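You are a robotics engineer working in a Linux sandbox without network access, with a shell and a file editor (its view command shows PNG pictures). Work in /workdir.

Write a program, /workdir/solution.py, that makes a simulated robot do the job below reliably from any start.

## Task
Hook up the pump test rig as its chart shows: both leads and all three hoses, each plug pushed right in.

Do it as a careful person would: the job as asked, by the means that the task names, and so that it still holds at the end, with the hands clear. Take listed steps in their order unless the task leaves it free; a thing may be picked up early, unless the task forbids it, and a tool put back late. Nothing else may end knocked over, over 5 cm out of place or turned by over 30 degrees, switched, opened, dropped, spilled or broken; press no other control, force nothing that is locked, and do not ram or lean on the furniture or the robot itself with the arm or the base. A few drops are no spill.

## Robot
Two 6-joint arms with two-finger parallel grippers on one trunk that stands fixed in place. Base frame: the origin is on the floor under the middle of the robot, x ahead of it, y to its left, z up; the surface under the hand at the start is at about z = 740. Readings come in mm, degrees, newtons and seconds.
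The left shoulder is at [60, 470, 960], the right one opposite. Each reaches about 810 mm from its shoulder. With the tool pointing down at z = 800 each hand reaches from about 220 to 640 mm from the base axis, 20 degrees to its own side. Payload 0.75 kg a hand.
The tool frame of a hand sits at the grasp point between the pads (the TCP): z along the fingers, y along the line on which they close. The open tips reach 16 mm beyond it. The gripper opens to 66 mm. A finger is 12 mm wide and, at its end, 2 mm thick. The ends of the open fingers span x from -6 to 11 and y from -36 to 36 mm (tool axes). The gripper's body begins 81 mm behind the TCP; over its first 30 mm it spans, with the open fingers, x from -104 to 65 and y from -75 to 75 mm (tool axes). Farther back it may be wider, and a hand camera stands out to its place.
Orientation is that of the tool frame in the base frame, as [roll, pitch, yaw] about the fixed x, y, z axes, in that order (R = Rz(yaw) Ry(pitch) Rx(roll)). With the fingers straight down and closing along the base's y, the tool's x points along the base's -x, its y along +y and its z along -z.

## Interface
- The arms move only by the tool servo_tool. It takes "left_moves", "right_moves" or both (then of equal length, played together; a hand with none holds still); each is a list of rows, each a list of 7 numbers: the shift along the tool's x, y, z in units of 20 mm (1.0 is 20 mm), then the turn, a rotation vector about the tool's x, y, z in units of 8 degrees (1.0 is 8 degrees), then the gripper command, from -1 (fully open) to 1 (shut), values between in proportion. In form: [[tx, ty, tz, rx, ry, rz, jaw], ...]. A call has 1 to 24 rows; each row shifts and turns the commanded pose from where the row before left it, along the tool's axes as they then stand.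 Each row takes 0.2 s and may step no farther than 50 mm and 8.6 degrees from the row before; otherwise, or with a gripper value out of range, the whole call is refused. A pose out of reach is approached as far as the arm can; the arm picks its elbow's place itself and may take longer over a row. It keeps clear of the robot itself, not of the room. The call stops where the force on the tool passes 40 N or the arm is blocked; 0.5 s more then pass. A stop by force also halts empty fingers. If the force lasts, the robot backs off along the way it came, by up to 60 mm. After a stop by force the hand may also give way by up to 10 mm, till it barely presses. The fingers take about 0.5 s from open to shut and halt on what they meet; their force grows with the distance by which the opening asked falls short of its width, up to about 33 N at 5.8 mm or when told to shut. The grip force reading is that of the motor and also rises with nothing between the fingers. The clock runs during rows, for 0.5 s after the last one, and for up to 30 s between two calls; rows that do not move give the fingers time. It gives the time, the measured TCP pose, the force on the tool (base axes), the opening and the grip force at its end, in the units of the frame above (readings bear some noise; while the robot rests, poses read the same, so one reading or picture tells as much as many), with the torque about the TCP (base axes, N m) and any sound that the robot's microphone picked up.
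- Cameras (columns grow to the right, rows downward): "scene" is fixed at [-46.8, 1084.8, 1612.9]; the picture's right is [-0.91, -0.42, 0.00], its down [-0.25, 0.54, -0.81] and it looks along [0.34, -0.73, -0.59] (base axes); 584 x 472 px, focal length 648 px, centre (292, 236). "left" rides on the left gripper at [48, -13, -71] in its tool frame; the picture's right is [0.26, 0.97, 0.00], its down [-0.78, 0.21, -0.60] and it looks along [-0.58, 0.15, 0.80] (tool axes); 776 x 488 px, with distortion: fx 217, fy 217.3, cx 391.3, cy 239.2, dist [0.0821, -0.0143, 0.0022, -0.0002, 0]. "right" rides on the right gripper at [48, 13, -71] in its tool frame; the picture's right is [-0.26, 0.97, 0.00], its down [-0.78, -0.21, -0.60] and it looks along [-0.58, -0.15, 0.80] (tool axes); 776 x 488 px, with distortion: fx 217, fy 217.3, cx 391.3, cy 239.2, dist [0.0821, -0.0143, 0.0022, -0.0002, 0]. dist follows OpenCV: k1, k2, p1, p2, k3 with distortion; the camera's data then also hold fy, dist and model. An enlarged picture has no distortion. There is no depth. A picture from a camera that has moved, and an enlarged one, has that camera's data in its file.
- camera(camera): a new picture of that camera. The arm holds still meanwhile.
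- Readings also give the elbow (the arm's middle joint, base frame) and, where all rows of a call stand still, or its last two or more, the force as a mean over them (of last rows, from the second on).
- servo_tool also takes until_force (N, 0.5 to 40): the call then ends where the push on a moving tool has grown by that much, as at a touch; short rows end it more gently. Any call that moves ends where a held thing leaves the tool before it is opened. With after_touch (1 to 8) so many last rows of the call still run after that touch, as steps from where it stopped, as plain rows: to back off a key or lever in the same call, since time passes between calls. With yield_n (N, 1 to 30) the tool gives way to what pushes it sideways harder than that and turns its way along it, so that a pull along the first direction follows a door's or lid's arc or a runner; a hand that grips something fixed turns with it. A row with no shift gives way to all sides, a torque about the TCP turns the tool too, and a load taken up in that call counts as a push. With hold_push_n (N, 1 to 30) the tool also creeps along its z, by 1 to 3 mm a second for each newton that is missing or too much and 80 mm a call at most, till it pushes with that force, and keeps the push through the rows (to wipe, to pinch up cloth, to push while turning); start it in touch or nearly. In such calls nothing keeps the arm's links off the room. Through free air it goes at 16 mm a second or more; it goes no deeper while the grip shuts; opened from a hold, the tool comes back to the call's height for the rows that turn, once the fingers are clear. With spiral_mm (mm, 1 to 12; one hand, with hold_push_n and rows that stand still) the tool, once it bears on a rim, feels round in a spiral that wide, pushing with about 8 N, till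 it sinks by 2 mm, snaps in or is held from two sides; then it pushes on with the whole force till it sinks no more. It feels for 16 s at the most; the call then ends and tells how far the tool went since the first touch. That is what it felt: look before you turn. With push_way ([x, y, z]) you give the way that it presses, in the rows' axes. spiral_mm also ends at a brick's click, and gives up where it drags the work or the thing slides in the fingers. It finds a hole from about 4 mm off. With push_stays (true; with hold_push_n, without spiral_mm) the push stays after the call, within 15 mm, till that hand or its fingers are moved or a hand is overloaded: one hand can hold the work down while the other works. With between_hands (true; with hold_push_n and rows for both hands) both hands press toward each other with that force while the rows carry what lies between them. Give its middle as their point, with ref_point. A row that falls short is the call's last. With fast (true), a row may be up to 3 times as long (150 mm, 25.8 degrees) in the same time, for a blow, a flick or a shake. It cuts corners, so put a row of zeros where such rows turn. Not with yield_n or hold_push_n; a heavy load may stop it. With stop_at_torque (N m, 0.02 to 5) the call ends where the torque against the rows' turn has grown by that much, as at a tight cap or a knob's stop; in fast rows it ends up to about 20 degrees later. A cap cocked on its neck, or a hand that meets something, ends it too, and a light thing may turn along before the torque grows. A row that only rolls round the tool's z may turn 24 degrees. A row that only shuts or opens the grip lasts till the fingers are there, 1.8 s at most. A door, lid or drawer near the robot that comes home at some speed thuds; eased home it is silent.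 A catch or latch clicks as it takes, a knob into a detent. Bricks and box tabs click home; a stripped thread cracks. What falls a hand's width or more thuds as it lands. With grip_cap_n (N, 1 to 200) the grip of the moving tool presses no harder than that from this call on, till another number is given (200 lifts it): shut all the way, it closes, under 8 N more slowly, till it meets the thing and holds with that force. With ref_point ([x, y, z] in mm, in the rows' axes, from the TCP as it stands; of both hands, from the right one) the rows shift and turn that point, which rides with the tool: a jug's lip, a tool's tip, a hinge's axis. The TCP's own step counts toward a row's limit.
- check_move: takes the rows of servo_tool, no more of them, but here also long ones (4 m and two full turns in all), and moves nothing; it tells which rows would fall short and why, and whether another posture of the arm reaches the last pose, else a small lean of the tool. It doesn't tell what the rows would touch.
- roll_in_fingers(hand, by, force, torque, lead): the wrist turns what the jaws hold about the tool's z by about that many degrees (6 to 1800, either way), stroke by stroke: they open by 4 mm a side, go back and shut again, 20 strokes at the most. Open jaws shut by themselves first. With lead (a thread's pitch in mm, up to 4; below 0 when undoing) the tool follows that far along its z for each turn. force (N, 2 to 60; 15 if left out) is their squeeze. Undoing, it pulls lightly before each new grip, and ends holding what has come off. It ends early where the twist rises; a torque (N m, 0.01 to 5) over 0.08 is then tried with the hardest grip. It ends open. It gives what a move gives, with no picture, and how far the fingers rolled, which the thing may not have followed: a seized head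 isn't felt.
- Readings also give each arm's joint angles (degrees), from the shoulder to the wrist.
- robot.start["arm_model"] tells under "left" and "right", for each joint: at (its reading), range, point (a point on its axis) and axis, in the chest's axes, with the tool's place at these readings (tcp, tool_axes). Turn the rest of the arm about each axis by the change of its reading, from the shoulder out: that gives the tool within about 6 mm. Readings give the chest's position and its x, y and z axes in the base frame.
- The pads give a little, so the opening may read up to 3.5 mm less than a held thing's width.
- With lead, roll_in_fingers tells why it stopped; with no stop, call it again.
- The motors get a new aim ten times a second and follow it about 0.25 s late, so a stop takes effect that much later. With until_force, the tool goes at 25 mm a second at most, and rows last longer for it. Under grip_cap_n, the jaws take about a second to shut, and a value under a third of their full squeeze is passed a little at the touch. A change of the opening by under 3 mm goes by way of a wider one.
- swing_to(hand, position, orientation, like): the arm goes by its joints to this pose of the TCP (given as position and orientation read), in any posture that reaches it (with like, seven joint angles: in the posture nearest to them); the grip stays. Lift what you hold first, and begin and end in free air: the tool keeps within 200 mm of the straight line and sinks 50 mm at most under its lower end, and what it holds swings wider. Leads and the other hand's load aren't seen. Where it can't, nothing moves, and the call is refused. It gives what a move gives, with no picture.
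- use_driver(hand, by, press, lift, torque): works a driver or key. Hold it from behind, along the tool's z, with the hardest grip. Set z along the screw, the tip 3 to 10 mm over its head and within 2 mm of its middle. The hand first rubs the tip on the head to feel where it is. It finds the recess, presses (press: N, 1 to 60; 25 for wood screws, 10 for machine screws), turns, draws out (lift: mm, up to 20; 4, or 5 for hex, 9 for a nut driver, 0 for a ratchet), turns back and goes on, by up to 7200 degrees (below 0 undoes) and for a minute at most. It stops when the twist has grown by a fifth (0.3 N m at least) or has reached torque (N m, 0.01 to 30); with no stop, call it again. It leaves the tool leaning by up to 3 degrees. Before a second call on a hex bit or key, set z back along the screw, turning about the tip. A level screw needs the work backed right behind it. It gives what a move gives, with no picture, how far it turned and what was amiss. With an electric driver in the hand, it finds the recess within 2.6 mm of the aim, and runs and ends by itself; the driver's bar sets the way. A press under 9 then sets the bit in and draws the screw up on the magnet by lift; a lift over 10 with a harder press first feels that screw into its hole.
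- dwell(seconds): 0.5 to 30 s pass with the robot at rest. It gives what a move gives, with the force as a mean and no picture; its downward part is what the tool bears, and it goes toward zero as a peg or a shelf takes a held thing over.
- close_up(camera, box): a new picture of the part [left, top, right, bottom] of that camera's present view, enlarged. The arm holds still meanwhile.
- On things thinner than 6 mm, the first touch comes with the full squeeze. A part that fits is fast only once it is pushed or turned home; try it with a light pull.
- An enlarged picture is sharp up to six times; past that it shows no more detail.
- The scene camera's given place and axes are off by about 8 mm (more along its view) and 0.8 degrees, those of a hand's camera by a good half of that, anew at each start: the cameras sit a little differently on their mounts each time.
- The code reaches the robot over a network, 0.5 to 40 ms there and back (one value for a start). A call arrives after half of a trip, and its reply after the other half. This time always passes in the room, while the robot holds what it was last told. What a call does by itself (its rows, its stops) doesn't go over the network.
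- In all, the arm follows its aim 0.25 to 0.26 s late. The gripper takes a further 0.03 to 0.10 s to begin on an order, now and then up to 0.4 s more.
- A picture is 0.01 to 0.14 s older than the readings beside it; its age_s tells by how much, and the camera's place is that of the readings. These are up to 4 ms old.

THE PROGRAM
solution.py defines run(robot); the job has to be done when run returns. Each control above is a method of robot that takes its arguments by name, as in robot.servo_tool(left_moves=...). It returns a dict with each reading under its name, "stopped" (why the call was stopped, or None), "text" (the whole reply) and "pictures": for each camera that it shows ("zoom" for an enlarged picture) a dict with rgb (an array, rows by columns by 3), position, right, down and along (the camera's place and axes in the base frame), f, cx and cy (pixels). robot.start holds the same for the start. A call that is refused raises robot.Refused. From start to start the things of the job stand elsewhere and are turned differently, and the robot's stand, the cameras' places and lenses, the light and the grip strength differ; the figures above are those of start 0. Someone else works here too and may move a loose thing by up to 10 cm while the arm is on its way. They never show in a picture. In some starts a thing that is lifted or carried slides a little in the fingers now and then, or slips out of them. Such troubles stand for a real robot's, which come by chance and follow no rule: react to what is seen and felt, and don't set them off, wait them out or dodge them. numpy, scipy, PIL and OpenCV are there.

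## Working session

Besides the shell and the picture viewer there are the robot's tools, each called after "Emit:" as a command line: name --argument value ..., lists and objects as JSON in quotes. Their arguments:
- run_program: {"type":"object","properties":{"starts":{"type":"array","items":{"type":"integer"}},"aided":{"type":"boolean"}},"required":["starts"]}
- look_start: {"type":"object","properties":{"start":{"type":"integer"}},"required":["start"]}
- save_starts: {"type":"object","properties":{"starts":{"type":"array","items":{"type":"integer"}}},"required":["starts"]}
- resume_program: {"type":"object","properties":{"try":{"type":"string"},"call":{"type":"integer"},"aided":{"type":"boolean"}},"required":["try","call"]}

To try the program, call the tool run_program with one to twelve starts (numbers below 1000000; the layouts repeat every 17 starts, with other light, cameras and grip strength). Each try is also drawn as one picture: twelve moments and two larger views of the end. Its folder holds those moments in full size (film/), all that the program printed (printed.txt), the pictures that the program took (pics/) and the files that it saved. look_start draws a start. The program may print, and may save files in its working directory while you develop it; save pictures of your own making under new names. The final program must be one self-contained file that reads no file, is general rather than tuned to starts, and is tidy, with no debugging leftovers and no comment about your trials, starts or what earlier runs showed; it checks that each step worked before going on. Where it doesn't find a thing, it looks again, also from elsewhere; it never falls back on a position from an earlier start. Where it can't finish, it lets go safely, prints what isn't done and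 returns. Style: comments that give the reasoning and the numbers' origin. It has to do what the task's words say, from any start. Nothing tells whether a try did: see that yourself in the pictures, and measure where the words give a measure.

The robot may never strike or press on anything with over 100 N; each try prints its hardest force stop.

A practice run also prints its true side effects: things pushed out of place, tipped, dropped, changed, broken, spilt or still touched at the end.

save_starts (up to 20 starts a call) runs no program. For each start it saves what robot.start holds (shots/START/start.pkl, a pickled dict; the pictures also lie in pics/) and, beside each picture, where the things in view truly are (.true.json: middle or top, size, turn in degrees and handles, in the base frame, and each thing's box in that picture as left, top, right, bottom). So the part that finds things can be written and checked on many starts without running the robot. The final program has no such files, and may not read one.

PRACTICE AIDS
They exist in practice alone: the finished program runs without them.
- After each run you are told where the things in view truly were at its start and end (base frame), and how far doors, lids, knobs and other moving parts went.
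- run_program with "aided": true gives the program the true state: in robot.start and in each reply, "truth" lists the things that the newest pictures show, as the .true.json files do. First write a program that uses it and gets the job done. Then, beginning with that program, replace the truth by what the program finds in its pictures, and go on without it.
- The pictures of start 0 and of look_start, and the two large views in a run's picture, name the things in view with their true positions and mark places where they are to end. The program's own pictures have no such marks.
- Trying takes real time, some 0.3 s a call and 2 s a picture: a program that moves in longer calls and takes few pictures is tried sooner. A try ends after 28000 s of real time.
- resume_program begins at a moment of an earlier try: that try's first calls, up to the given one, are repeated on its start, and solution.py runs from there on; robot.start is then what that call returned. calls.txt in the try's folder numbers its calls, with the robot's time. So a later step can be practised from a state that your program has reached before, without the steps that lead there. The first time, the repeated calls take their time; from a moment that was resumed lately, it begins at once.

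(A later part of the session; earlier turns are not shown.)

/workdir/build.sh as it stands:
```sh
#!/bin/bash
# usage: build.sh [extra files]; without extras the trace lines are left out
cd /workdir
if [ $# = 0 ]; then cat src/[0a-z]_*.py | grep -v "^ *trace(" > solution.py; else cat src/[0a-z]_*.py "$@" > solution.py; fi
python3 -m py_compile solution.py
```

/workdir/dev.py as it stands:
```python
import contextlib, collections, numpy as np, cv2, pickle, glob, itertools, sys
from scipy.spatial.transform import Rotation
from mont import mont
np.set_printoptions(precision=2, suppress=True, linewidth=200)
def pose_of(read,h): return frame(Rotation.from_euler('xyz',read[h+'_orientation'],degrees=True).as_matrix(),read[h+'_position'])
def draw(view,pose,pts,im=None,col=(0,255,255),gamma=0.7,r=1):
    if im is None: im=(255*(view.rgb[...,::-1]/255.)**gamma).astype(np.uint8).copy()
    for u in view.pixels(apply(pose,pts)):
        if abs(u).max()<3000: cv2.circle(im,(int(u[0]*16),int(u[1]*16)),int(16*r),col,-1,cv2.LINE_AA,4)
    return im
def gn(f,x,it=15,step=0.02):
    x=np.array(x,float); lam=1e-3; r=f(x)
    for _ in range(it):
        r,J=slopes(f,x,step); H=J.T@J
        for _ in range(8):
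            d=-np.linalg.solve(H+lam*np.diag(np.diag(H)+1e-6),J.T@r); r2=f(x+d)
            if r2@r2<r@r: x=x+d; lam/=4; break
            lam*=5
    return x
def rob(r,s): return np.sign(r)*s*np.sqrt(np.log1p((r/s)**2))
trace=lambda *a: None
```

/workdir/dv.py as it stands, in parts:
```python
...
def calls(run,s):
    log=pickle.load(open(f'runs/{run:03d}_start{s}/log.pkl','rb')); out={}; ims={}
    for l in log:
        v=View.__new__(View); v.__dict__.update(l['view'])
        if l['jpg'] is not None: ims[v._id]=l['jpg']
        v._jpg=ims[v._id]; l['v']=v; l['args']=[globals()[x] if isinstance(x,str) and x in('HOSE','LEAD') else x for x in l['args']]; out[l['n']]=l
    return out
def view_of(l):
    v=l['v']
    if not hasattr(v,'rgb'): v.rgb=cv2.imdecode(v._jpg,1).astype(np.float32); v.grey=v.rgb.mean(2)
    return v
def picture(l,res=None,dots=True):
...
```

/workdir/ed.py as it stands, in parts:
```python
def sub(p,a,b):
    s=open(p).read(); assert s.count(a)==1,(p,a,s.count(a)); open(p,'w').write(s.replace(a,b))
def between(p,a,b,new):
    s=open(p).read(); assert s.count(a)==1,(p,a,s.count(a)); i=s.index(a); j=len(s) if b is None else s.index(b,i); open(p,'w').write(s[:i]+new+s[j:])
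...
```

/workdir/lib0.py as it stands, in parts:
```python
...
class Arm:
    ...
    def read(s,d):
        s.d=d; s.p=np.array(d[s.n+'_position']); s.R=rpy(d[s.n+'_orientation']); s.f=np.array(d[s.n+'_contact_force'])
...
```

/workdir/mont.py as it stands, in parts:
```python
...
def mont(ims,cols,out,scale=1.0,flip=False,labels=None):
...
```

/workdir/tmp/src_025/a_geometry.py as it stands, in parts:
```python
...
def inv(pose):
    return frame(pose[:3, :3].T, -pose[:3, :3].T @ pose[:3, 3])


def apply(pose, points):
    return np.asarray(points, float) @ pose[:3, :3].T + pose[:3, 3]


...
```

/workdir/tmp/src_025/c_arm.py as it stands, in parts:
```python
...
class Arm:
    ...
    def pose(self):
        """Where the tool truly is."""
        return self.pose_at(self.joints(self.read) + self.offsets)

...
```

```bash
cd /workdir && cat > t18.py <<'E'
exec(open('dv.py').read())
ims=[];lab=[]
for r,s,pick in ((29,2013,range(10)),(29,3003,(5,6,7,8,9)),(29,3033,(0,1,2)),(29,3023,(1,8))):
    C=calls(r,s); L=[l for l in C.values() if l['fn']=='fit_socket']
    for k in pick:
        l=L[k]; v=view_of(l); e=apply(inv(v.tool),v.pose[:3,3])
        ims.append(picture(l)); lab.append(f'{s}/{l["n"]} {e[0]:.0f},{e[1]:.1f},{e[2]:.0f} {l["res"][1]:.2f}')
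mont(ims[:20],4,'tmp/m.png',.45,flip=True,labels=lab)
E
OMP_NUM_THREADS=1 python3 t18.py; for s in 2013 3003; do echo == $s; grep -n -B9 -A3 "Setback" runs/029_start$s/log.txt | cut -c1-220; done; for s in 2013 3003 3050 3033 3023 3035; do echo $s $(grep -o " held [0-9.]*" runs/029_start$s/log.txt | awk '{print $2}' | sort -n | head -3) '|' $(grep -o " socket [0-9.]*" runs/029_start$s/log.txt | awk '{print $2}' | sort -n | head -3) '|' $(grep -o " refit [0-9.]*" runs/029_start$s/log.txt | awk '{print $2}' | sort -n | head -3) '|' $(grep -o "inspect [A-Z ]* [0-9.None-]*" runs/029_start$s/log.txt | awk '{print $4}' | tr '\n' ' '); done
```

```text
== 2013
176-    p 9 [15.  -0.8 -0.1] [-18.1   5.3   1.2] 
177-[50 t=478 c=289]blue [(0.78, array([ -65., -154.,  -45.]), -10)]
178-== blue TANK FEED 4.1 left 0 40 -20 
179-[51 t=482 c=291][52 t=482 c=291][53 t=482 c=291][54 t=482 c=291] refit 0.69 [-1.4  0.3  1.9  0.  -1.6  0. ] 748.5
180- DOOR -40 [ -65.8 -153.3] off [4.4 2.7 7.7] [-1.1  2.6  3.3]
181- off [4.2 3.7 2.3] [0.  1.2 3.9]
182- off [ 2.7  4.7 -0.6] [2.8 1.2 5.7]
183- off [ 2.1  4.2 -0.7] [ 4.8 -0.9  2.8]
184- off [-5.5 -7.8 -0.6] [ 3.5 -2.7  0.9]
185:Setback with the blue cable: the fingers don't get down beside the plug
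186-[55 t=506 c=303]blue [(0.88, array([ -68., -160.,  -44.]), -18)]
187-== blue TANK FEED 4.1 left 0 40 -20 
188-[56 t=510 c=305][57 t=510 c=305][58 t=510 c=305][59 t=510 c=305] refit 0.83 [-0.7 -0.5  0.7 -0.   0.2  0.3] 747.7
== 3003
84-    p 9 [11.4 -0.7 -0.6] [-16.3   7.1   1.4] 
85-    p 11 [14.5 -0.4 -0.3] [-13.4   3.5  -1.4] snap
86-    p 9 [15.6 -0.4 -0.6] [-17.5   6.4   1.7] 
87-    p 10 [15.7 -0.4 -0.7] [-15.8   3.9   0.6] 
88-[33 t=257 c=149]yellow [(0.67, array([ -69., -272.,  -42.]), -25)]
89-== yellow GAUGE IN 10.4 right 0 40 0 
90-[34 t=263 c=151] refit 0.99 [-0.  -1.2 -1.3  0.   0.9 -0.8] 746.2
91- DOOR 45 [ -69.5 -273.3] off [-0.5  9.3 18.3] [-3.5 -1.3 13.1]
92- off [-0.7 11.  17.6] [-0.9  2.7 23. ]
93:Setback with the yellow cable: the fingers don't get down beside the plug
94-[35 t=281 c=160]yellow [(0.7, array([ -69., -279.,  -42.]), -37)]
95-== yellow GAUGE IN 10.4 right 0 40 0 
96-[36 t=287 c=162] refit 1.0 [-0.1 -0.6  0.2 -0.   2.   0.2] 747.7
2013 0.62 0.63 0.65 | 0.5 0.5 0.5 | 0.69 0.83 0.97 | -0.25 -0.06 0.04 0.15 0.05 0.93 0.05 -0.31 0.26 0.35 -0.15 -0.04 -0.0 0.21 0.07 0.88 0.08 -0.32 0.26 0.36
3003 0.64 0.75 0.76 | 0.5 0.58 0.74 | 0.85 0.87 0.93 | -0.17 -0.01 0.14 0.15 0.05 0.03 -0.4 0.54 0.32 0.16
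3050 0.68 0.69 0.73 | 0.6 0.62 0.62 | 0.75 0.97 0.97 | -0.18 -0.32 -0.02 0.11 0.01 0.63 -0.25 -0.15 0.21 -0.01
3033 0.7 0.75 0.75 | 0.5 0.5 0.57 | 0.68 0.99 0.99 | -0.08 0.62 -0.05 0.19 0.05 0.68 -0.32 -0.2 0.16 0.3
3023 0.71 0.72 0.73 | 0.5 0.5 0.61 | 0.97 0.99 0.99 | -0.28 -0.24 1.44 0.18 -0.04 -0.06 -0.26 -0.59 0.13 0.25 -0.22 -0.26 0.87 0.15 -0.05 -0.06 -0.31 -0.56 0.16 0.14
3035 0.71 0.73 0.73 | 0.49 0.5 0.5 | 0.88 0.93 0.99 | -0.17 2.88 -0.18 0.35 0.01 -0.0 0.07 0.52 0.23 0.44 -0.08 0.82 -0.14 0.27 -0.04 -0.05 0.03 0.53 0.23 0.44
```

View /workdir/tmp/m.png

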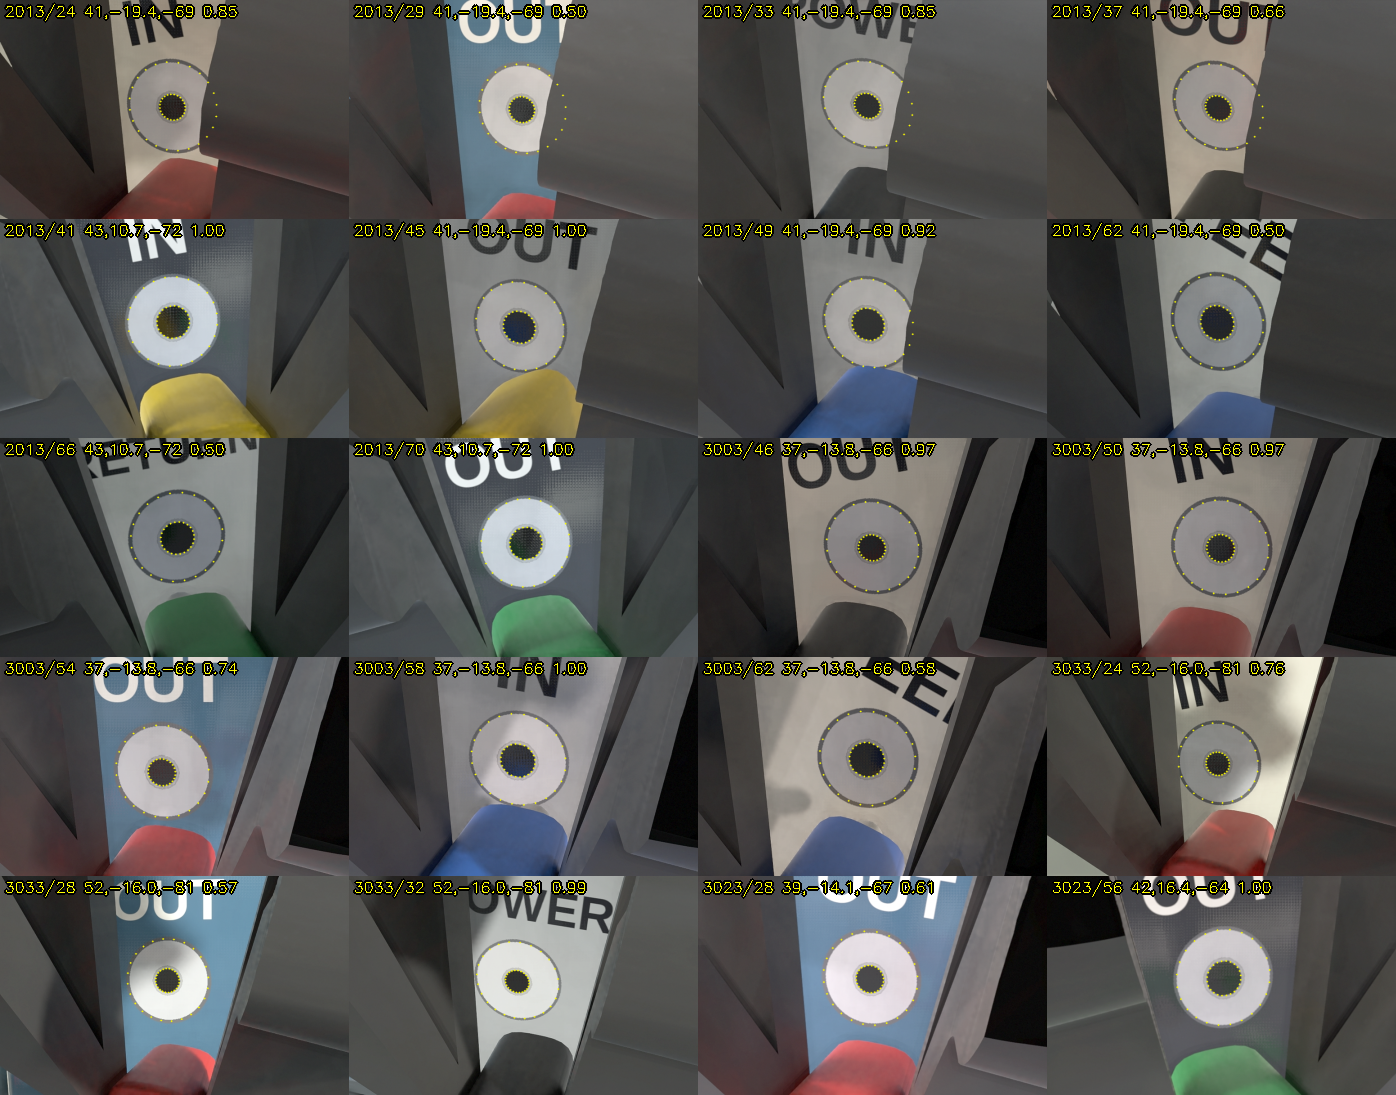

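```bash
cd /workdir && cat > tmp/e2.py <<'E'
from ed import *
between(E,'''    shape = cable.shape
    for _ in range(3):
        # The hand goes''','''        drop = margin''','''    shape = cable.shape
    # The gap between the fingers shows a strip of the rig, some 20 mm wide. Its middle moves
    # aside with the camera's bearing from the hand (15 degrees, give or take 10), and faster once
    # the near finger's carrier comes into the line of sight.
    bearing = np.degrees(np.arctan2(arm.mount[1, 3], arm.mount[0, 3]))
    aside = np.sign(bearing) * (np.interp(abs(bearing), [0, 15, 30], [0, 5, 23]) + farther)
    for _ in range(3):
        eye, top = apply(inv(held), arm.mount[:3, 3]), shape.width / 2
''')
E
cat ed.py; PYTHONPATH=. python3 tmp/e2.py; grep -n "def line_up" -A20 src/e_job.py; grep -n -A22 "== black TIMER OUT" runs/029_start3035/log.txt | cut -c1-150; grep -A12 "== PRESS" runs/029_start3035/log.txt | cut -c1-150; grep -A22 "== red SUPPLY" runs/029_start3023/log.txt | cut -c1-150 | tail -12;  grep -A12 "== PRESS" runs/029_start3023/log.txt | cut -c1-150
```

```text
def sub(p,a,b):
    s=open(p).read(); assert s.count(a)==1,(p,a,s.count(a)); open(p,'w').write(s.replace(a,b))
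def between(p,a,b,new):
    s=open(p).read(); assert s.count(a)==1,(p,a,s.count(a)); i=s.index(a); j=len(s) if b is None else s.index(b,i); open(p,'w').write(s[:i]+new+s[j:])
A,B,C,D,E=['src/'+n+'.py' for n in ('a_geometry','b_things','c_arm','d_plan','e_job')]
52:def line_up(arm, cable, held, mouth, farther, margin):
53-    """Shows plug and socket to the camera together; returns their poses (None: socket not seen).
54-
55-    Seen from one place, the two share the error of the hand's reading, so it cancels. The
56-    camera looks at the socket between the fingers and a margin above the plug.
57-    """
58-    shape = cable.shape
59-    # The gap between the fingers shows a strip of the rig, some 20 mm wide. Its middle moves
60-    # aside with the camera's bearing from the hand (15 degrees, give or take 10), and faster once
61-    # the near finger's carrier comes into the line of sight.
62-    bearing = np.degrees(np.arctan2(arm.mount[1, 3], arm.mount[0, 3]))
63-    aside = np.sign(bearing) * (np.interp(abs(bearing), [0, 15, 30], [0, 5, 23]) + farther)
64-    for _ in range(3):
65-        eye, top = apply(inv(held), arm.mount[:3, 3]), shape.width / 2
66-        drop = margin + RING_RADIUS + top + STAND_OFF * (eye[2] - top) / eye[0]
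67-        arm.travel(mouth @ shift(-STAND_OFF, aside, -max(0, drop)) @ inv(held), step=15)
68-        check_grip(arm, shape)
69-        before = held
70-        held, support = fit_held(arm.look(apply(arm.pose @ held, [-20, 0, 0]), 90),
71-                                 cable.colour, shape, held)
72-        trace(' held', round(support, 2), six_of(inv(before) @ held), arm.width)
32:== black TIMER OUT 10.5 left 0 30 10 
33-[21 t=132 c=67] refit 0.88 [ 0.1  0.1  0.2 -0.  -0.6 -0.1] 748.3
34- off [ 0.6 -3.   0.4] [-1.4  1.6  1.4]
35- off [ 0.4 -2.1 -0. ] [ 2.4 -3.1 -2.8]
36- grip 15.0
37-[22 t=146 c=76] held 1.0 [ 0.2  0.2 -0.1  0.   0.7 -0.3] 15.0
38-[23 t=146 c=77] socket 0.75 [1.  0.6 0. ]
39-    a [-11.6  -1.6   1.2] [-2.9  0.4  0.6]
40-    a [-8.8 -0.3  0.3] [-4.   2.   0.5]
41-    a [-6.7 -0.4  0. ] [-2.9  1.6  1. ]
42-    a [-5.1 -0.6  0.1] [-2.4  2.1  1.1]
43-    a [-3.4 -0.3 -0.7] [-3.2  2.1  1.6]
44-    a [-1.2  0.2  0. ] [-3.1  1.6  1.3]
45-    a [ 0.5 -0.7 -0. ] [-3.4  2.   2.9]
46-    p 0 [ 1.3 -0.6 -0. ] [-5.2  2.3  2.7] 
47-    p 2 [ 2.9 -0.6 -0.2] [-6.2  2.2  2.4] 
48-    p 2 [ 3.8 -0.7 -0.2] [-8.7  2.6  2.5] 
49-    p 4 [ 4.7 -0.6 -0.1] [-10.3   1.1   2.8] 
50-    p 6 [ 5.1 -0.8 -0.1] [-11.8   0.9   1.5] 
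51-    p 8 [ 5.7 -0.7 -0.2] [-14.1   0.8   0.9] 
52-    p 10 [ 8.7 -0.5 -0.1] [-11.2   0.3  -3.6] snap
53-    p 9 [ 9.5 -0.6 -0. ] [-14.5   1.1   0.4] 
54-    p 10 [ 9.7 -0.6 -0.2] [-20.1   2.8   2.1] 
== PRESS black TIMER OUT 10.5 left 30 10
[76 t=678 c=422] refit 0.93 [ 2.   0.1 -0.6  0.  -1.6  2.1] 791.0
 off [ 0.2  0.7 -0.1] [ 0.  -0.9  1.7]
 grip 14.9
    p 0 [ 6.6  0.1 -0. ] [-4.3  0.3  3.4] 
    p 3 [ 6.7  0.  -0. ] [-7.7  0.3  3.9] 
    p 6 [ 7.1 -0.  -0.1] [-9.7  0.1  2.7] 
    p 8 [ 7.5 -0.2 -0.2] [-12.7   0.5   0.1] 
    p 11 [ 8.6 -0.4 -0.3] [-15.5   0.2   3. ] 
    p 12 [ 8.6 -0.5 -0.3] [-18.2   0.7   1.2] 
[77 t=701 c=438][78 t=701 c=438]inspect TIMER IN -0.08
[79 t=705 c=440][80 t=705 c=440]inspect TIMER OUT 0.82
[81 t=708 c=442][82 t=708 c=442]inspect SUPPLY OUT -0.14
    a [-1.5  0.5 -0.6] [-2.7  2.1  1.1]
    a [-0.1 -0.8  0.3] [-4.   1.3  3.1]
    a [ 0.2 -0.8  0.3] [-4.1  1.1  1. ]
    p 0 [ 1.5 -1.   0.5] [-5.6  2.6  3.4] 
    p 1 [ 2.8 -1.1  0.4] [-5.9  1.6  3.8] 
    p 2 [ 3.9 -1.4  0.1] [-10.7   4.4   5.3] 
    p 3 [ 5.3 -1.1  0.2] [-12.1   2.3   5.5] 
    p 4 [ 5.4 -1.2  0.2] [-13.1   2.6   5.1] 
    p 7 [ 7.  -1.3  0.3] [-11.4   2.1   1.9] 
    p 8 [ 9.  -1.3  0.4] [-11.    2.    0.7] snap
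    p 8 [ 9.3 -1.2  0.4] [-14.7   3.2   1.1] 
[29 t=208 c=107]black [(0.88, array([-36., -16., -45.]), -8), (0.85, array([-27.,  54., -45.]), -7)]
== PRESS red SUPPLY OUT 12.0 left 30 0
[81 t=667 c=419] refit 1.0 [ 0.7 -0.4  0.3 -0.  -3.1 -0.3] 794.4
 off [-2.4 -1.  -0.5] [-2.9  0.9  1. ]
 grip 14.8
    p 0 [8.1 0.1 0.1] [-8.6  3.4  4. ] 
    p 3 [8.2 0.  0. ] [-13.4   4.3   3.9] 
    p 6 [ 8.3  0.1 -0. ] [-15.4   4.9   2.9] 
    p 9 [ 8.6  0.1 -0. ] [-23.4   5.3   5.4] 
    p 11 [8.7 0.1 0. ] [-26.4   5.9   4.5] 
[82 t=687 c=434][83 t=687 c=434]inspect TIMER IN -0.22
[84 t=691 c=436][85 t=691 c=436]inspect TIMER OUT -0.26
[86 t=694 c=438][87 t=694 c=438]inspect SUPPLY OUT 0.87
[88 t=698 c=440][89 t=698 c=440]inspect PUMP POWER 0.15
```

```bash
cd /workdir && cat > tmp/e3.py <<'E'
from ed import *
sub(E,'''    Seen from one place, the two share the error of the hand's reading, so it cancels. The
    camera looks at the socket between the fingers and a margin above the plug.
''','''    Seen from one place, the two share the error of the hand's reading, so it cancels.
''')
sub(E,'''    for _ in range(3):
        eye, top =''','''    for _ in range(3):
        # Held this low, the plug leaves the ring and a margin below it in view.
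        eye, top =''')
E
PYTHONPATH=. python3 tmp/e3.py; ./build.sh; awk 'length>100' solution.py | wc -l; grep -c "trace\|open(" solution.py; md5sum solution.py; rm -rf tmp/src_030; cp -r src tmp/src_030; python3 -m pyflakes solution.py 2>&1 | head; python3 -c "
print([(s,s%17) for s in range(4000,4018)])"
```

```text
0
0
ab9011cf31fa6ff072c8c79c6f4e2dc9  solution.py
python3.13: No module named pyflakes
[(4000, 5), (4001, 6), (4002, 7), (4003, 8), (4004, 9), (4005, 10), (4006, 11), (4007, 12), (4008, 13), (4009, 14), (4010, 15), (4011, 16), (4012, 0), (4013, 1), (4014, 2), (4015, 3), (4016, 4), (4017, 5)]
```

Emit:
run_program --starts '[4000,4001,4002,4003,4004,4005,4006,4007,4008]'

```text
start 4000: the program ran to its end; ended at 743 s after 471 calls; force stops 0; side effects: none; picture: runs/030_start4000/film.png
truly, at the start (base frame, mm): red lead middle [358.0, 350.0, 743.0]; red power plug middle [442.0, 442.0, 748.0], turned -59.0 degrees; red power plug middle [477.0, 382.0, 748.0], turned -57.0 degrees; black lead middle [306.0, 247.0, 743.0]; black power plug middle [421.0, 285.0, 748.0], turned -86.0 degrees; black power plug middle [427.0, 232.0, 748.0], turned -84.0 degrees; blue hose middle [291.0, 143.0, 744.0]; blue hose plug middle [419.0, 131.0, 748.0], turned -101.0 degrees; blue hose plug middle [388.0, 72.0, 748.0], turned -112.0 degrees; yellow hose middle [334.0, 0.0, 744.0]; yellow hose plug middle [453.0, -44.0, 748.0], turned -125.0 degrees; yellow hose plug middle [409.0, -98.0, 748.0], turned -125.0 degrees; green hose middle [354.0, -215.0, 744.0]; green hose plug middle [479.0, -211.0, 748.0], turned -104.0 degrees; green hose plug middle [462.0, -279.0, 748.0], turned -104.0 degrees; cell pack middle [320.0,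 -355.0, 748.0], turned 0.0 degrees
truly, at the end (base frame, mm): red lead middle [397.0, 345.0, 767.0]; red power plug middle [510.0, 418.0, 792.0], turned -90.0 degrees; red power plug middle [510.0, 268.0, 792.0], turned -90.0 degrees; black lead middle [400.0, 267.0, 766.0]; black power plug middle [510.0, 358.0, 792.0], turned -89.0 degrees; black power plug middle [510.0, 179.0, 792.0], turned -90.0 degrees; blue hose middle [397.0, 54.0, 767.0]; blue hose plug middle [512.0, 123.0, 792.0], turned -90.0 degrees; blue hose plug middle [512.0, -12.0, 792.0], turned -90.0 degrees; yellow hose middle [409.0, -50.0, 766.0]; yellow hose plug middle [512.0, 67.0, 792.0], turned -90.0 degrees; yellow hose plug middle [512.0, -170.0, 791.0], turned -90.0 degrees; green hose middle [398.0, -160.0, 766.0]; green hose plug middle [512.0, -82.0, 792.0], turned -90.0 degrees; green hose plug middle [511.0, -234.0, 792.0], turned -89.0 degrees; brown spares box right front ear middle [280.0, -521.0, 741.0], turned to -0.0 degrees (shut 90.0, open 0.0)
truly, parts that move: brown spares box right front ear turns from 90 (shut) to 0 (open) degrees: -0 at the start, -0 to -0 on the way, -0 at the end
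All ten plugs are seen right in.

start 4001: the program ran to its end; ended at 725 s after 455 calls; force stops 0; side effects: none; picture: runs/030_start4001/film.png
truly, at the start (base frame, mm): red lead middle [276.0, 326.0, 743.0]; red power plug middle [395.0, 357.0, 748.0], turned -92.0 degrees; red power plug middle [393.0, 287.0, 748.0], turned -92.0 degrees; black lead middle [328.0, 128.0, 743.0]; black power plug middle [430.0, 198.0, 748.0], turned -72.0 degrees; black power plug middle [452.0, 131.0, 748.0], turned -72.0 degrees; blue hose middle [304.0, 66.0, 746.0]; blue hose plug middle [426.0, 87.0, 749.0], turned -100.0 degrees; blue hose plug middle [421.0, 16.0, 748.0], turned -94.0 degrees; yellow hose middle [268.0, -137.0, 744.0]; yellow hose plug middle [383.0, -87.0, 748.0], turned -83.0 degrees; yellow hose plug middle [392.0, -156.0, 748.0], turned -83.0 degrees; green hose middle [287.0, -277.0, 744.0]; green hose plug middle [401.0, -225.0, 748.0], turned -82.0 degrees; green hose plug middle [411.0, -295.0, 748.0], turned -82.0 degrees; cell pack middle [320.0, -405.0, 748.0], turned 0.0 degrees
truly, at the end (base frame, mm): red lead middle [398.0, 294.0, 767.0]; red power plug middle [510.0, 368.0, 792.0], turned -90.0 degrees; red power plug middle [510.0, 218.0, 792.0], turned -90.0 degrees; black lead middle [400.0, 218.0, 768.0]; black power plug middle [509.0, 308.0, 793.0], turned -90.0 degrees; black power plug middle [510.0, 129.0, 792.0], turned -90.0 degrees; blue hose middle [397.0, 7.0, 767.0]; blue hose plug middle [512.0, 73.0, 792.0], turned -90.0 degrees; blue hose plug middle [512.0, -62.0, 792.0], turned -90.0 degrees; yellow hose middle [408.0, -100.0, 770.0]; yellow hose plug middle [512.0, 17.0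, 792.0], turned -90.0 degrees; yellow hose plug middle [512.0, -220.0, 792.0], turned -90.0 degrees; green hose middle [398.0, -209.0, 767.0]; green hose plug middle [512.0, -132.0, 792.0], turned -90.0 degrees; green hose plug middle [512.0, -284.0, 792.0], turned -90.0 degrees; cell pack middle [320.0, -405.0, 748.0], turned 0.0 degrees
All ten plugs are seen right in.

start 4002: the program ran to its end; ended at 692 s after 428 calls; force stops 0; side effects: none; picture: runs/030_start4002/film.png
truly, at the start (base frame, mm): red lead middle [390.0, 431.0, 743.0]; red power plug middle [513.0, 422.0, 748.0], turned -110.0 degrees; red power plug middle [489.0, 357.0, 748.0], turned -110.0 degrees; black lead middle [369.0, 283.0, 743.0]; black power plug middle [486.0, 243.0, 748.0], turned -125.0 degrees; black power plug middle [445.0, 186.0, 748.0], turned -125.0 degrees; blue hose middle [371.0, 46.0, 744.0]; blue hose plug middle [483.0, 103.0, 748.0], turned -79.0 degrees; blue hose plug middle [496.0, 35.0, 748.0], turned -78.0 degrees; yellow hose middle [284.0, -10.0, 746.0]; yellow hose plug middle [403.0, 33.0, 749.0], turned -88.0 degrees; yellow hose plug middle [406.0, -43.0, 748.0], turned -87.0 degrees; green hose middle [286.0, -176.0, 744.0]; green hose plug middle [406.0, -140.0, 748.0], turned -89.0 degrees; green hose plug middle [407.0, -210.0, 748.0], turned -89.0 degrees; cell pack middle [370.0, -355.0, 748.0], turned 0.0 degrees
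truly, at the end (base frame, mm): red lead middle [448.0, 346.0, 766.0]; red power plug middle [560.0, 418.0, 792.0], turned -90.0 degrees; red power plug middle [560.0, 268.0, 792.0], turned -90.0 degrees; black lead middle [450.0, 267.0, 767.0]; black power plug middle [560.0, 358.0, 792.0], turned -90.0 degrees; black power plug middle [560.0, 179.0, 792.0], turned -90.0 degrees; blue hose middle [447.0, 58.0, 766.0]; blue hose plug middle [562.0, 123.0, 792.0], turned -90.0 degrees; blue hose plug middle [562.0, -12.0, 792.0], turned -90.0 degrees; yellow hose middle [458.0, -53.0, 770.0]; yellow hose plug middle [562.0, 67.0, 792.0], turned -90.0 degrees; yellow hose plug middle [562.0, -170.0, 792.0], turned -90.0 degrees; green hose middle [448.0, -156.0, 767.0]; green hose plug middle [562.0, -82.0, 792.0], turned -90.0 degrees; green hose plug middle [562.0, -234.0, 791.0], turned -90.0 degrees; brown spares box right front ear middle [330.0, -521.0, 741.0], turned to -0.0 degrees (shut 90.0, open 0.0)
truly, parts that move: brown spares box right front ear turns from 90 (shut) to 0 (open) degrees: -0 at the start, -0 to -0 on the way, -0 at the end
All ten plugs are seen right in.

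start 4003: the program ran to its end; ended at 653 s after 418 calls; force stops 0; side effects: none; picture: runs/030_start4003/film.png
truly, at the start (base frame, mm): red lead middle [269.0, 248.0, 743.0]; red power plug middle [389.0, 278.0, 748.0], turned -93.0 degrees; red power plug middle [386.0, 208.0, 748.0], turned -93.0 degrees; black lead middle [317.0, 102.0, 743.0]; black power plug middle [429.0, 154.0, 748.0], turned -82.0 degrees; black power plug middle [439.0, 85.0, 748.0], turned -82.0 degrees; blue hose middle [355.0, -3.0, 744.0]; blue hose plug middle [473.0, 38.0, 748.0], turned -87.0 degrees; blue hose plug middle [477.0, -32.0, 748.0], turned -87.0 degrees; yellow hose middle [317.0, -195.0, 744.0]; yellow hose plug middle [409.0, -110.0, 748.0], turned -63.0 degrees; yellow hose plug middle [440.0, -172.0, 748.0], turned -63.0 degrees; green hose middle [349.0, -362.0, 744.0]; green hose plug middle [447.0, -284.0, 748.0], turned -67.0 degrees; green hose plug middle [473.0, -348.0, 748.0], turned -67.0 degrees; cell pack middle [320.0, -455.0, 748.0], turned 0.0 degrees
truly, at the end (base frame, mm): red lead middle [398.0, 244.0, 767.0]; red power plug middle [510.0, 318.0, 792.0], turned -90.0 degrees; red power plug middle [510.0, 168.0, 792.0], turned -89.0 degrees; black lead middle [400.0, 167.0, 767.0]; black power plug middle [510.0, 258.0, 792.0], turned -89.0 degrees; black power plug middle [510.0, 79.0, 792.0], turned -89.0 degrees; blue hose middle [397.0, -43.0, 767.0]; blue hose plug middle [512.0, 23.0, 792.0], turned -90.0 degrees; blue hose plug middle [512.0, -112.0, 792.0], turned -90.0 degrees; yellow hose middle [408.0, -150.0, 770.0]; yellow hose plug middle [512.0, -33.0, 792.0], turned -90.0 degrees;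 yellow hose plug middle [512.0, -270.0, 792.0], turned -90.0 degrees; green hose middle [398.0, -259.0, 767.0]; green hose plug middle [512.0, -182.0, 792.0], turned -90.0 degrees; green hose plug middle [512.0, -334.0, 792.0], turned -90.0 degrees; cell pack middle [320.0, -455.0, 748.0], turned 0.0 degrees
All ten plugs are seen right in.

start 4004: the program ran to its end; ended at 742 s after 458 calls; force stops 0; side effects: none; picture: runs/030_start4004/film.png
truly, at the start (base frame, mm): red lead middle [350.0, 291.0, 743.0]; red power plug middle [468.0, 328.0, 748.0], turned -89.0 degrees; red power plug middle [470.0, 258.0, 748.0], turned -89.0 degrees; black lead middle [281.0, 217.0, 743.0]; black power plug middle [403.0, 231.0, 748.0], turned -100.0 degrees; black power plug middle [392.0, 162.0, 748.0], turned -100.0 degrees; blue hose middle [305.0, 111.0, 744.0]; blue hose plug middle [430.0, 101.0, 748.0], turned -111.0 degrees; blue hose plug middle [405.0, 36.0, 748.0], turned -111.0 degrees; yellow hose middle [260.0, -132.0, 744.0]; yellow hose plug middle [367.0, -67.0, 748.0], turned -75.0 degrees; yellow hose plug middle [385.0, -134.0, 748.0], turned -75.0 degrees; green hose middle [311.0, -305.0, 744.0]; green hose plug middle [396.0, -212.0, 748.0], turned -59.0 degrees; green hose plug middle [432.0, -272.0, 748.0], turned -59.0 degrees
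truly, at the end (base frame, mm): red lead middle [398.0, 296.0, 766.0]; red power plug middle [510.0, 368.0, 792.0], turned -90.0 degrees; red power plug middle [510.0, 218.0, 792.0], turned -90.0 degrees; black lead middle [401.0, 213.0, 765.0]; black power plug middle [509.0, 307.0, 791.0], turned -88.0 degrees; black power plug middle [510.0, 129.0, 792.0], turned -90.0 degrees; blue hose middle [397.0, 2.0, 767.0]; blue hose plug middle [512.0, 73.0, 792.0], turned -90.0 degrees; blue hose plug middle [512.0, -62.0, 792.0], turned -90.0 degrees; yellow hose middle [409.0, -101.0, 766.0]; yellow hose plug middle [512.0, 17.0, 792.0], turned -90.0 degrees; yellow hose plug middle [512.0, -220.0, 792.0], turned -90.0 degrees; green hose middle [398.0, -209.0, 766.0]; green hose plug middle [512.0, -132.0, 792.0], turned -90.0 degrees; green hose plug middle [512.0, -284.0, 792.0], turned -90.0 degrees; cell pack middle [320.0, -405.0, 748.0], turned 0.0 degrees
All ten plugs are seen right in.

start 4005: the program ran to its end; ended at 727 s after 457 calls; force stops 0; side effects: none; picture: runs/030_start4005/film.png
truly, at the start (base frame, mm): red lead middle [337.0, 357.0, 743.0]; red power plug middle [460.0, 339.0, 748.0], turned -115.0 degrees; red power plug middle [430.0, 275.0, 748.0], turned -115.0 degrees; black lead middle [324.0, 102.0, 743.0]; black power plug middle [431.0, 164.0, 748.0], turned -76.0 degrees; black power plug middle [448.0, 97.0, 748.0], turned -76.0 degrees; blue hose middle [349.0, -16.0, 744.0]; blue hose plug middle [471.0, 11.0, 748.0], turned -94.0 degrees; blue hose plug middle [466.0, -59.0, 748.0], turned -94.0 degrees; yellow hose middle [305.0, -205.0, 744.0]; yellow hose plug middle [383.0, -107.0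, 748.0], turned -55.0 degrees; yellow hose plug middle [424.0, -165.0, 748.0], turned -55.0 degrees; green hose middle [272.0, -204.0, 748.0]; green hose plug middle [390.0, -248.0, 749.0], turned -129.0 degrees; green hose plug middle [346.0, -306.0, 749.0], turned -125.0 degrees; cell pack middle [320.0, -455.0, 748.0], turned 0.0 degrees
truly, at the end (base frame, mm): red lead middle [397.0, 244.0, 767.0]; red power plug middle [510.0, 318.0, 792.0], turned -90.0 degrees; red power plug middle [510.0, 168.0, 792.0], turned -90.0 degrees; black lead middle [401.0, 168.0, 766.0]; black power plug middle [510.0, 258.0, 792.0], turned -90.0 degrees; black power plug middle [510.0, 79.0, 792.0], turned -90.0 degrees; blue hose middle [397.0, -42.0, 766.0]; blue hose plug middle [512.0, 23.0, 792.0], turned -90.0 degrees; blue hose plug middle [512.0, -112.0, 792.0], turned -91.0 degrees; yellow hose middle [407.0, -152.0, 773.0]; yellow hose plug middle [512.0, -33.0, 791.0], turned -90.0 degrees; yellow hose plug middle [512.0, -270.0, 792.0], turned -90.0 degrees; green hose middle [398.0, -259.0, 767.0]; green hose plug middle [512.0, -182.0, 792.0], turned -90.0 degrees; green hose plug middle [512.0, -334.0, 792.0], turned -90.0 degrees; cell pack middle [320.0, -455.0, 748.0], turned 0.0 degrees
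truly, parts that move: brown spares box inner wall turns from 90 (shut) to 0 (open) degrees: -0 at the start, -0 to -0 on the way, -0 at the end
All ten plugs are seen right in.

start 4006: the program ran to its end; ended at 657 s after 423 calls; force stops 0; side effects: none; picture: runs/030_start4006/film.png
truly, at the start (base frame, mm): red lead middle [322.0, 355.0, 743.0]; red power plug middle [436.0, 404.0, 748.0], turned -83.0 degrees; red power plug middle [444.0, 335.0, 748.0], turned -83.0 degrees; black lead middle [357.0, 167.0, 743.0]; black power plug middle [442.0, 258.0, 748.0], turned -59.0 degrees; black power plug middle [477.0, 198.0, 748.0], turned -59.0 degrees; blue hose middle [326.0, 55.0, 744.0]; blue hose plug middle [421.0, 137.0, 748.0], turned -66.0 degrees; blue hose plug middle [450.0, 73.0, 748.0], turned -66.0 degrees; yellow hose middle [317.0, -67.0, 744.0]; yellow hose plug middle [432.0, -18.0, 748.0], turned -83.0 degrees; yellow hose plug middle [440.0, -87.0, 748.0], turned -83.0 degrees; green hose middle [348.0, -166.0, 744.0]; green hose plug middle [472.0, -177.0, 748.0], turned -111.0 degrees; green hose plug middle [447.0, -242.0, 748.0], turned -111.0 degrees
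truly, at the end (base frame, mm): red lead middle [398.0, 346.0, 767.0]; red power plug middle [510.0, 418.0, 792.0], turned -90.0 degrees; red power plug middle [510.0, 268.0, 792.0], turned -90.0 degrees; black lead middle [400.0, 269.0, 766.0]; black power plug middle [510.0, 358.0, 791.0], turned -90.0 degrees; black power plug middle [510.0, 179.0, 792.0], turned -90.0 degrees; blue hose middle [397.0, 55.0, 768.0]; blue hose plug middle [512.0, 123.0, 792.0], turned -90.0 degrees; blue hose plug middle [512.0, -12.0, 793.0], turned -89.0 degrees; yellow hose middle [409.0, -53.0, 769.0]; yellow hose plug middle [512.0, 67.0, 792.0], turned -91.0 degrees; yellow hose plug middle [512.0, -170.0, 792.0], turned -90.0 degrees; green hose middle [398.0, -160.0, 766.0]; green hose plug middle [512.0, -82.0, 792.0], turned -90.0 degrees; green hose plug middle [512.0, -234.0, 792.0], turned -90.0 degrees; brown spares box right front ear middle [280.0, -521.0, 741.0], turned to -0.0 degrees (shut 90.0, open 0.0)
truly, parts that move: brown spares box right front ear turns from 90 (shut) to 0 (open) degrees: -0 at the start, -0 to -0 on the way, -0 at the end
All ten plugs are seen right in.

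start 4007: the program ran to its end; ended at 643 s after 413 calls; force stops 0; side effects: none; picture: runs/030_start4007/film.png
truly, at the start (base frame, mm): red lead middle [275.0, 225.0, 744.0]; red power plug middle [395.0, 257.0, 748.0], turned -93.0 degrees; red power plug middle [393.0, 187.0, 748.0], turned -92.0 degrees; black lead middle [355.0, 258.0, 743.0]; black power plug middle [479.0, 263.0, 748.0], turned -104.0 degrees; black power plug middle [462.0, 195.0, 748.0], turned -104.0 degrees; blue hose middle [296.0, 39.0, 744.0]; blue hose plug middle [414.0, 82.0, 748.0], turned -86.0 degrees; blue hose plug middle [418.0, 12.0, 748.0], turned -86.0 degrees; yellow hose middle [351.0, -164.0, 745.0]; yellow hose plug middle [461.0, -105.0, 748.0], turned -78.0 degrees; yellow hose plug middle [476.0, -174.0, 748.0], turned -78.0 degrees; green hose middle [350.0, -242.0, 745.0]; green hose plug middle [470.0, -275.0, 748.0], turned -121.0 degrees; green hose plug middle [434.0, -335.0, 748.0], turned -121.0 degrees; cell pack middle [320.0, -405.0, 748.0], turned 0.0 degrees
truly, at the end (base frame, mm): red lead middle [397.0, 294.0, 766.0]; red power plug middle [510.0, 368.0, 792.0], turned -90.0 degrees; red power plug middle [510.0, 218.0, 792.0], turned -91.0 degrees; black lead middle [401.0, 222.0, 766.0]; black power plug middle [510.0, 308.0, 792.0], turned -89.0 degrees; black power plug middle [510.0, 129.0, 792.0], turned -90.0 degrees; blue hose middle [397.0, 8.0, 767.0]; blue hose plug middle [512.0, 73.0, 792.0], turned -90.0 degrees; blue hose plug middle [512.0, -62.0, 792.0], turned -90.0 degrees; yellow hose middle [407.0, -101.0, 772.0]; yellow hose plug middle [512.0, 17.0, 792.0], turned -90.0 degrees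; yellow hose plug middle [512.0, -220.0, 792.0], turned -90.0 degrees; green hose middle [398.0, -204.0, 767.0]; green hose plug middle [512.0, -132.0, 792.0], turned -90.0 degrees; green hose plug middle [512.0, -284.0, 792.0], turned -90.0 degrees; cell pack middle [320.0, -405.0, 748.0], turned 0.0 degrees
All ten plugs are seen right in.

start 4008: the program ran to its end; ended at 667 s after 423 calls; force stops 0; side effects: none; picture: runs/030_start4008/film.png
truly, at the start (base frame, mm): red lead middle [341.0, 305.0, 743.0]; red power plug middle [465.0, 299.0, 748.0], turned -109.0 degrees; red power plug middle [442.0, 233.0, 748.0], turned -109.0 degrees; black lead middle [317.0, 155.0, 743.0]; black power plug middle [437.0, 128.0, 748.0], turned -119.0 degrees; black power plug middle [403.0, 67.0, 748.0], turned -119.0 degrees; blue hose middle [349.0, -73.0, 744.0]; blue hose plug middle [455.0, -8.0, 748.0], turned -75.0 degrees; blue hose plug middle [474.0, -75.0, 748.0], turned -75.0 degrees; yellow hose middle [262.0, -214.0, 746.0]; yellow hose plug middle [381.0, -174.0, 748.0], turned -93.0 degrees; yellow hose plug middle [383.0, -246.0, 749.0], turned -87.0 degrees; green hose middle [305.0, -275.0, 744.0]; green hose plug middle [430.0, -289.0, 748.0], turned -113.0 degrees; green hose plug middle [403.0, -354.0, 748.0], turned -113.0 degrees; cell pack middle [320.0, -505.0, 748.0], turned 0.0 degrees
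truly, at the end (base frame, mm): red lead middle [398.0, 194.0, 767.0]; red power plug middle [510.0, 268.0, 792.0], turned -90.0 degrees; red power plug middle [510.0, 118.0, 792.0], turned -90.0 degrees; black lead middle [400.0, 117.0, 766.0]; black power plug middle [510.0, 208.0, 792.0], turned -90.0 degrees; black power plug middle [510.0, 29.0, 792.0], turned -90.0 degrees; blue hose middle [397.0, -93.0, 767.0]; blue hose plug middle [512.0, -27.0, 792.0], turned -90.0 degrees; blue hose plug middle [512.0, -162.0, 792.0], turned -90.0 degrees; yellow hose middle [407.0, -202.0, 774.0]; yellow hose plug middle [512.0, -83.0, 792.0], turned -90.0 degrees; yellow hose plug middle [512.0, -320.0, 792.0], turned -90.0 degrees; green hose middle [398.0, -309.0, 767.0]; green hose plug middle [512.0, -232.0, 792.0], turned -90.0 degrees; green hose plug middle [512.0, -384.0, 792.0], turned -90.0 degrees; cell pack middle [320.0, -505.0, 748.0], turned 0.0 degrees
All ten plugs are seen right in.
```

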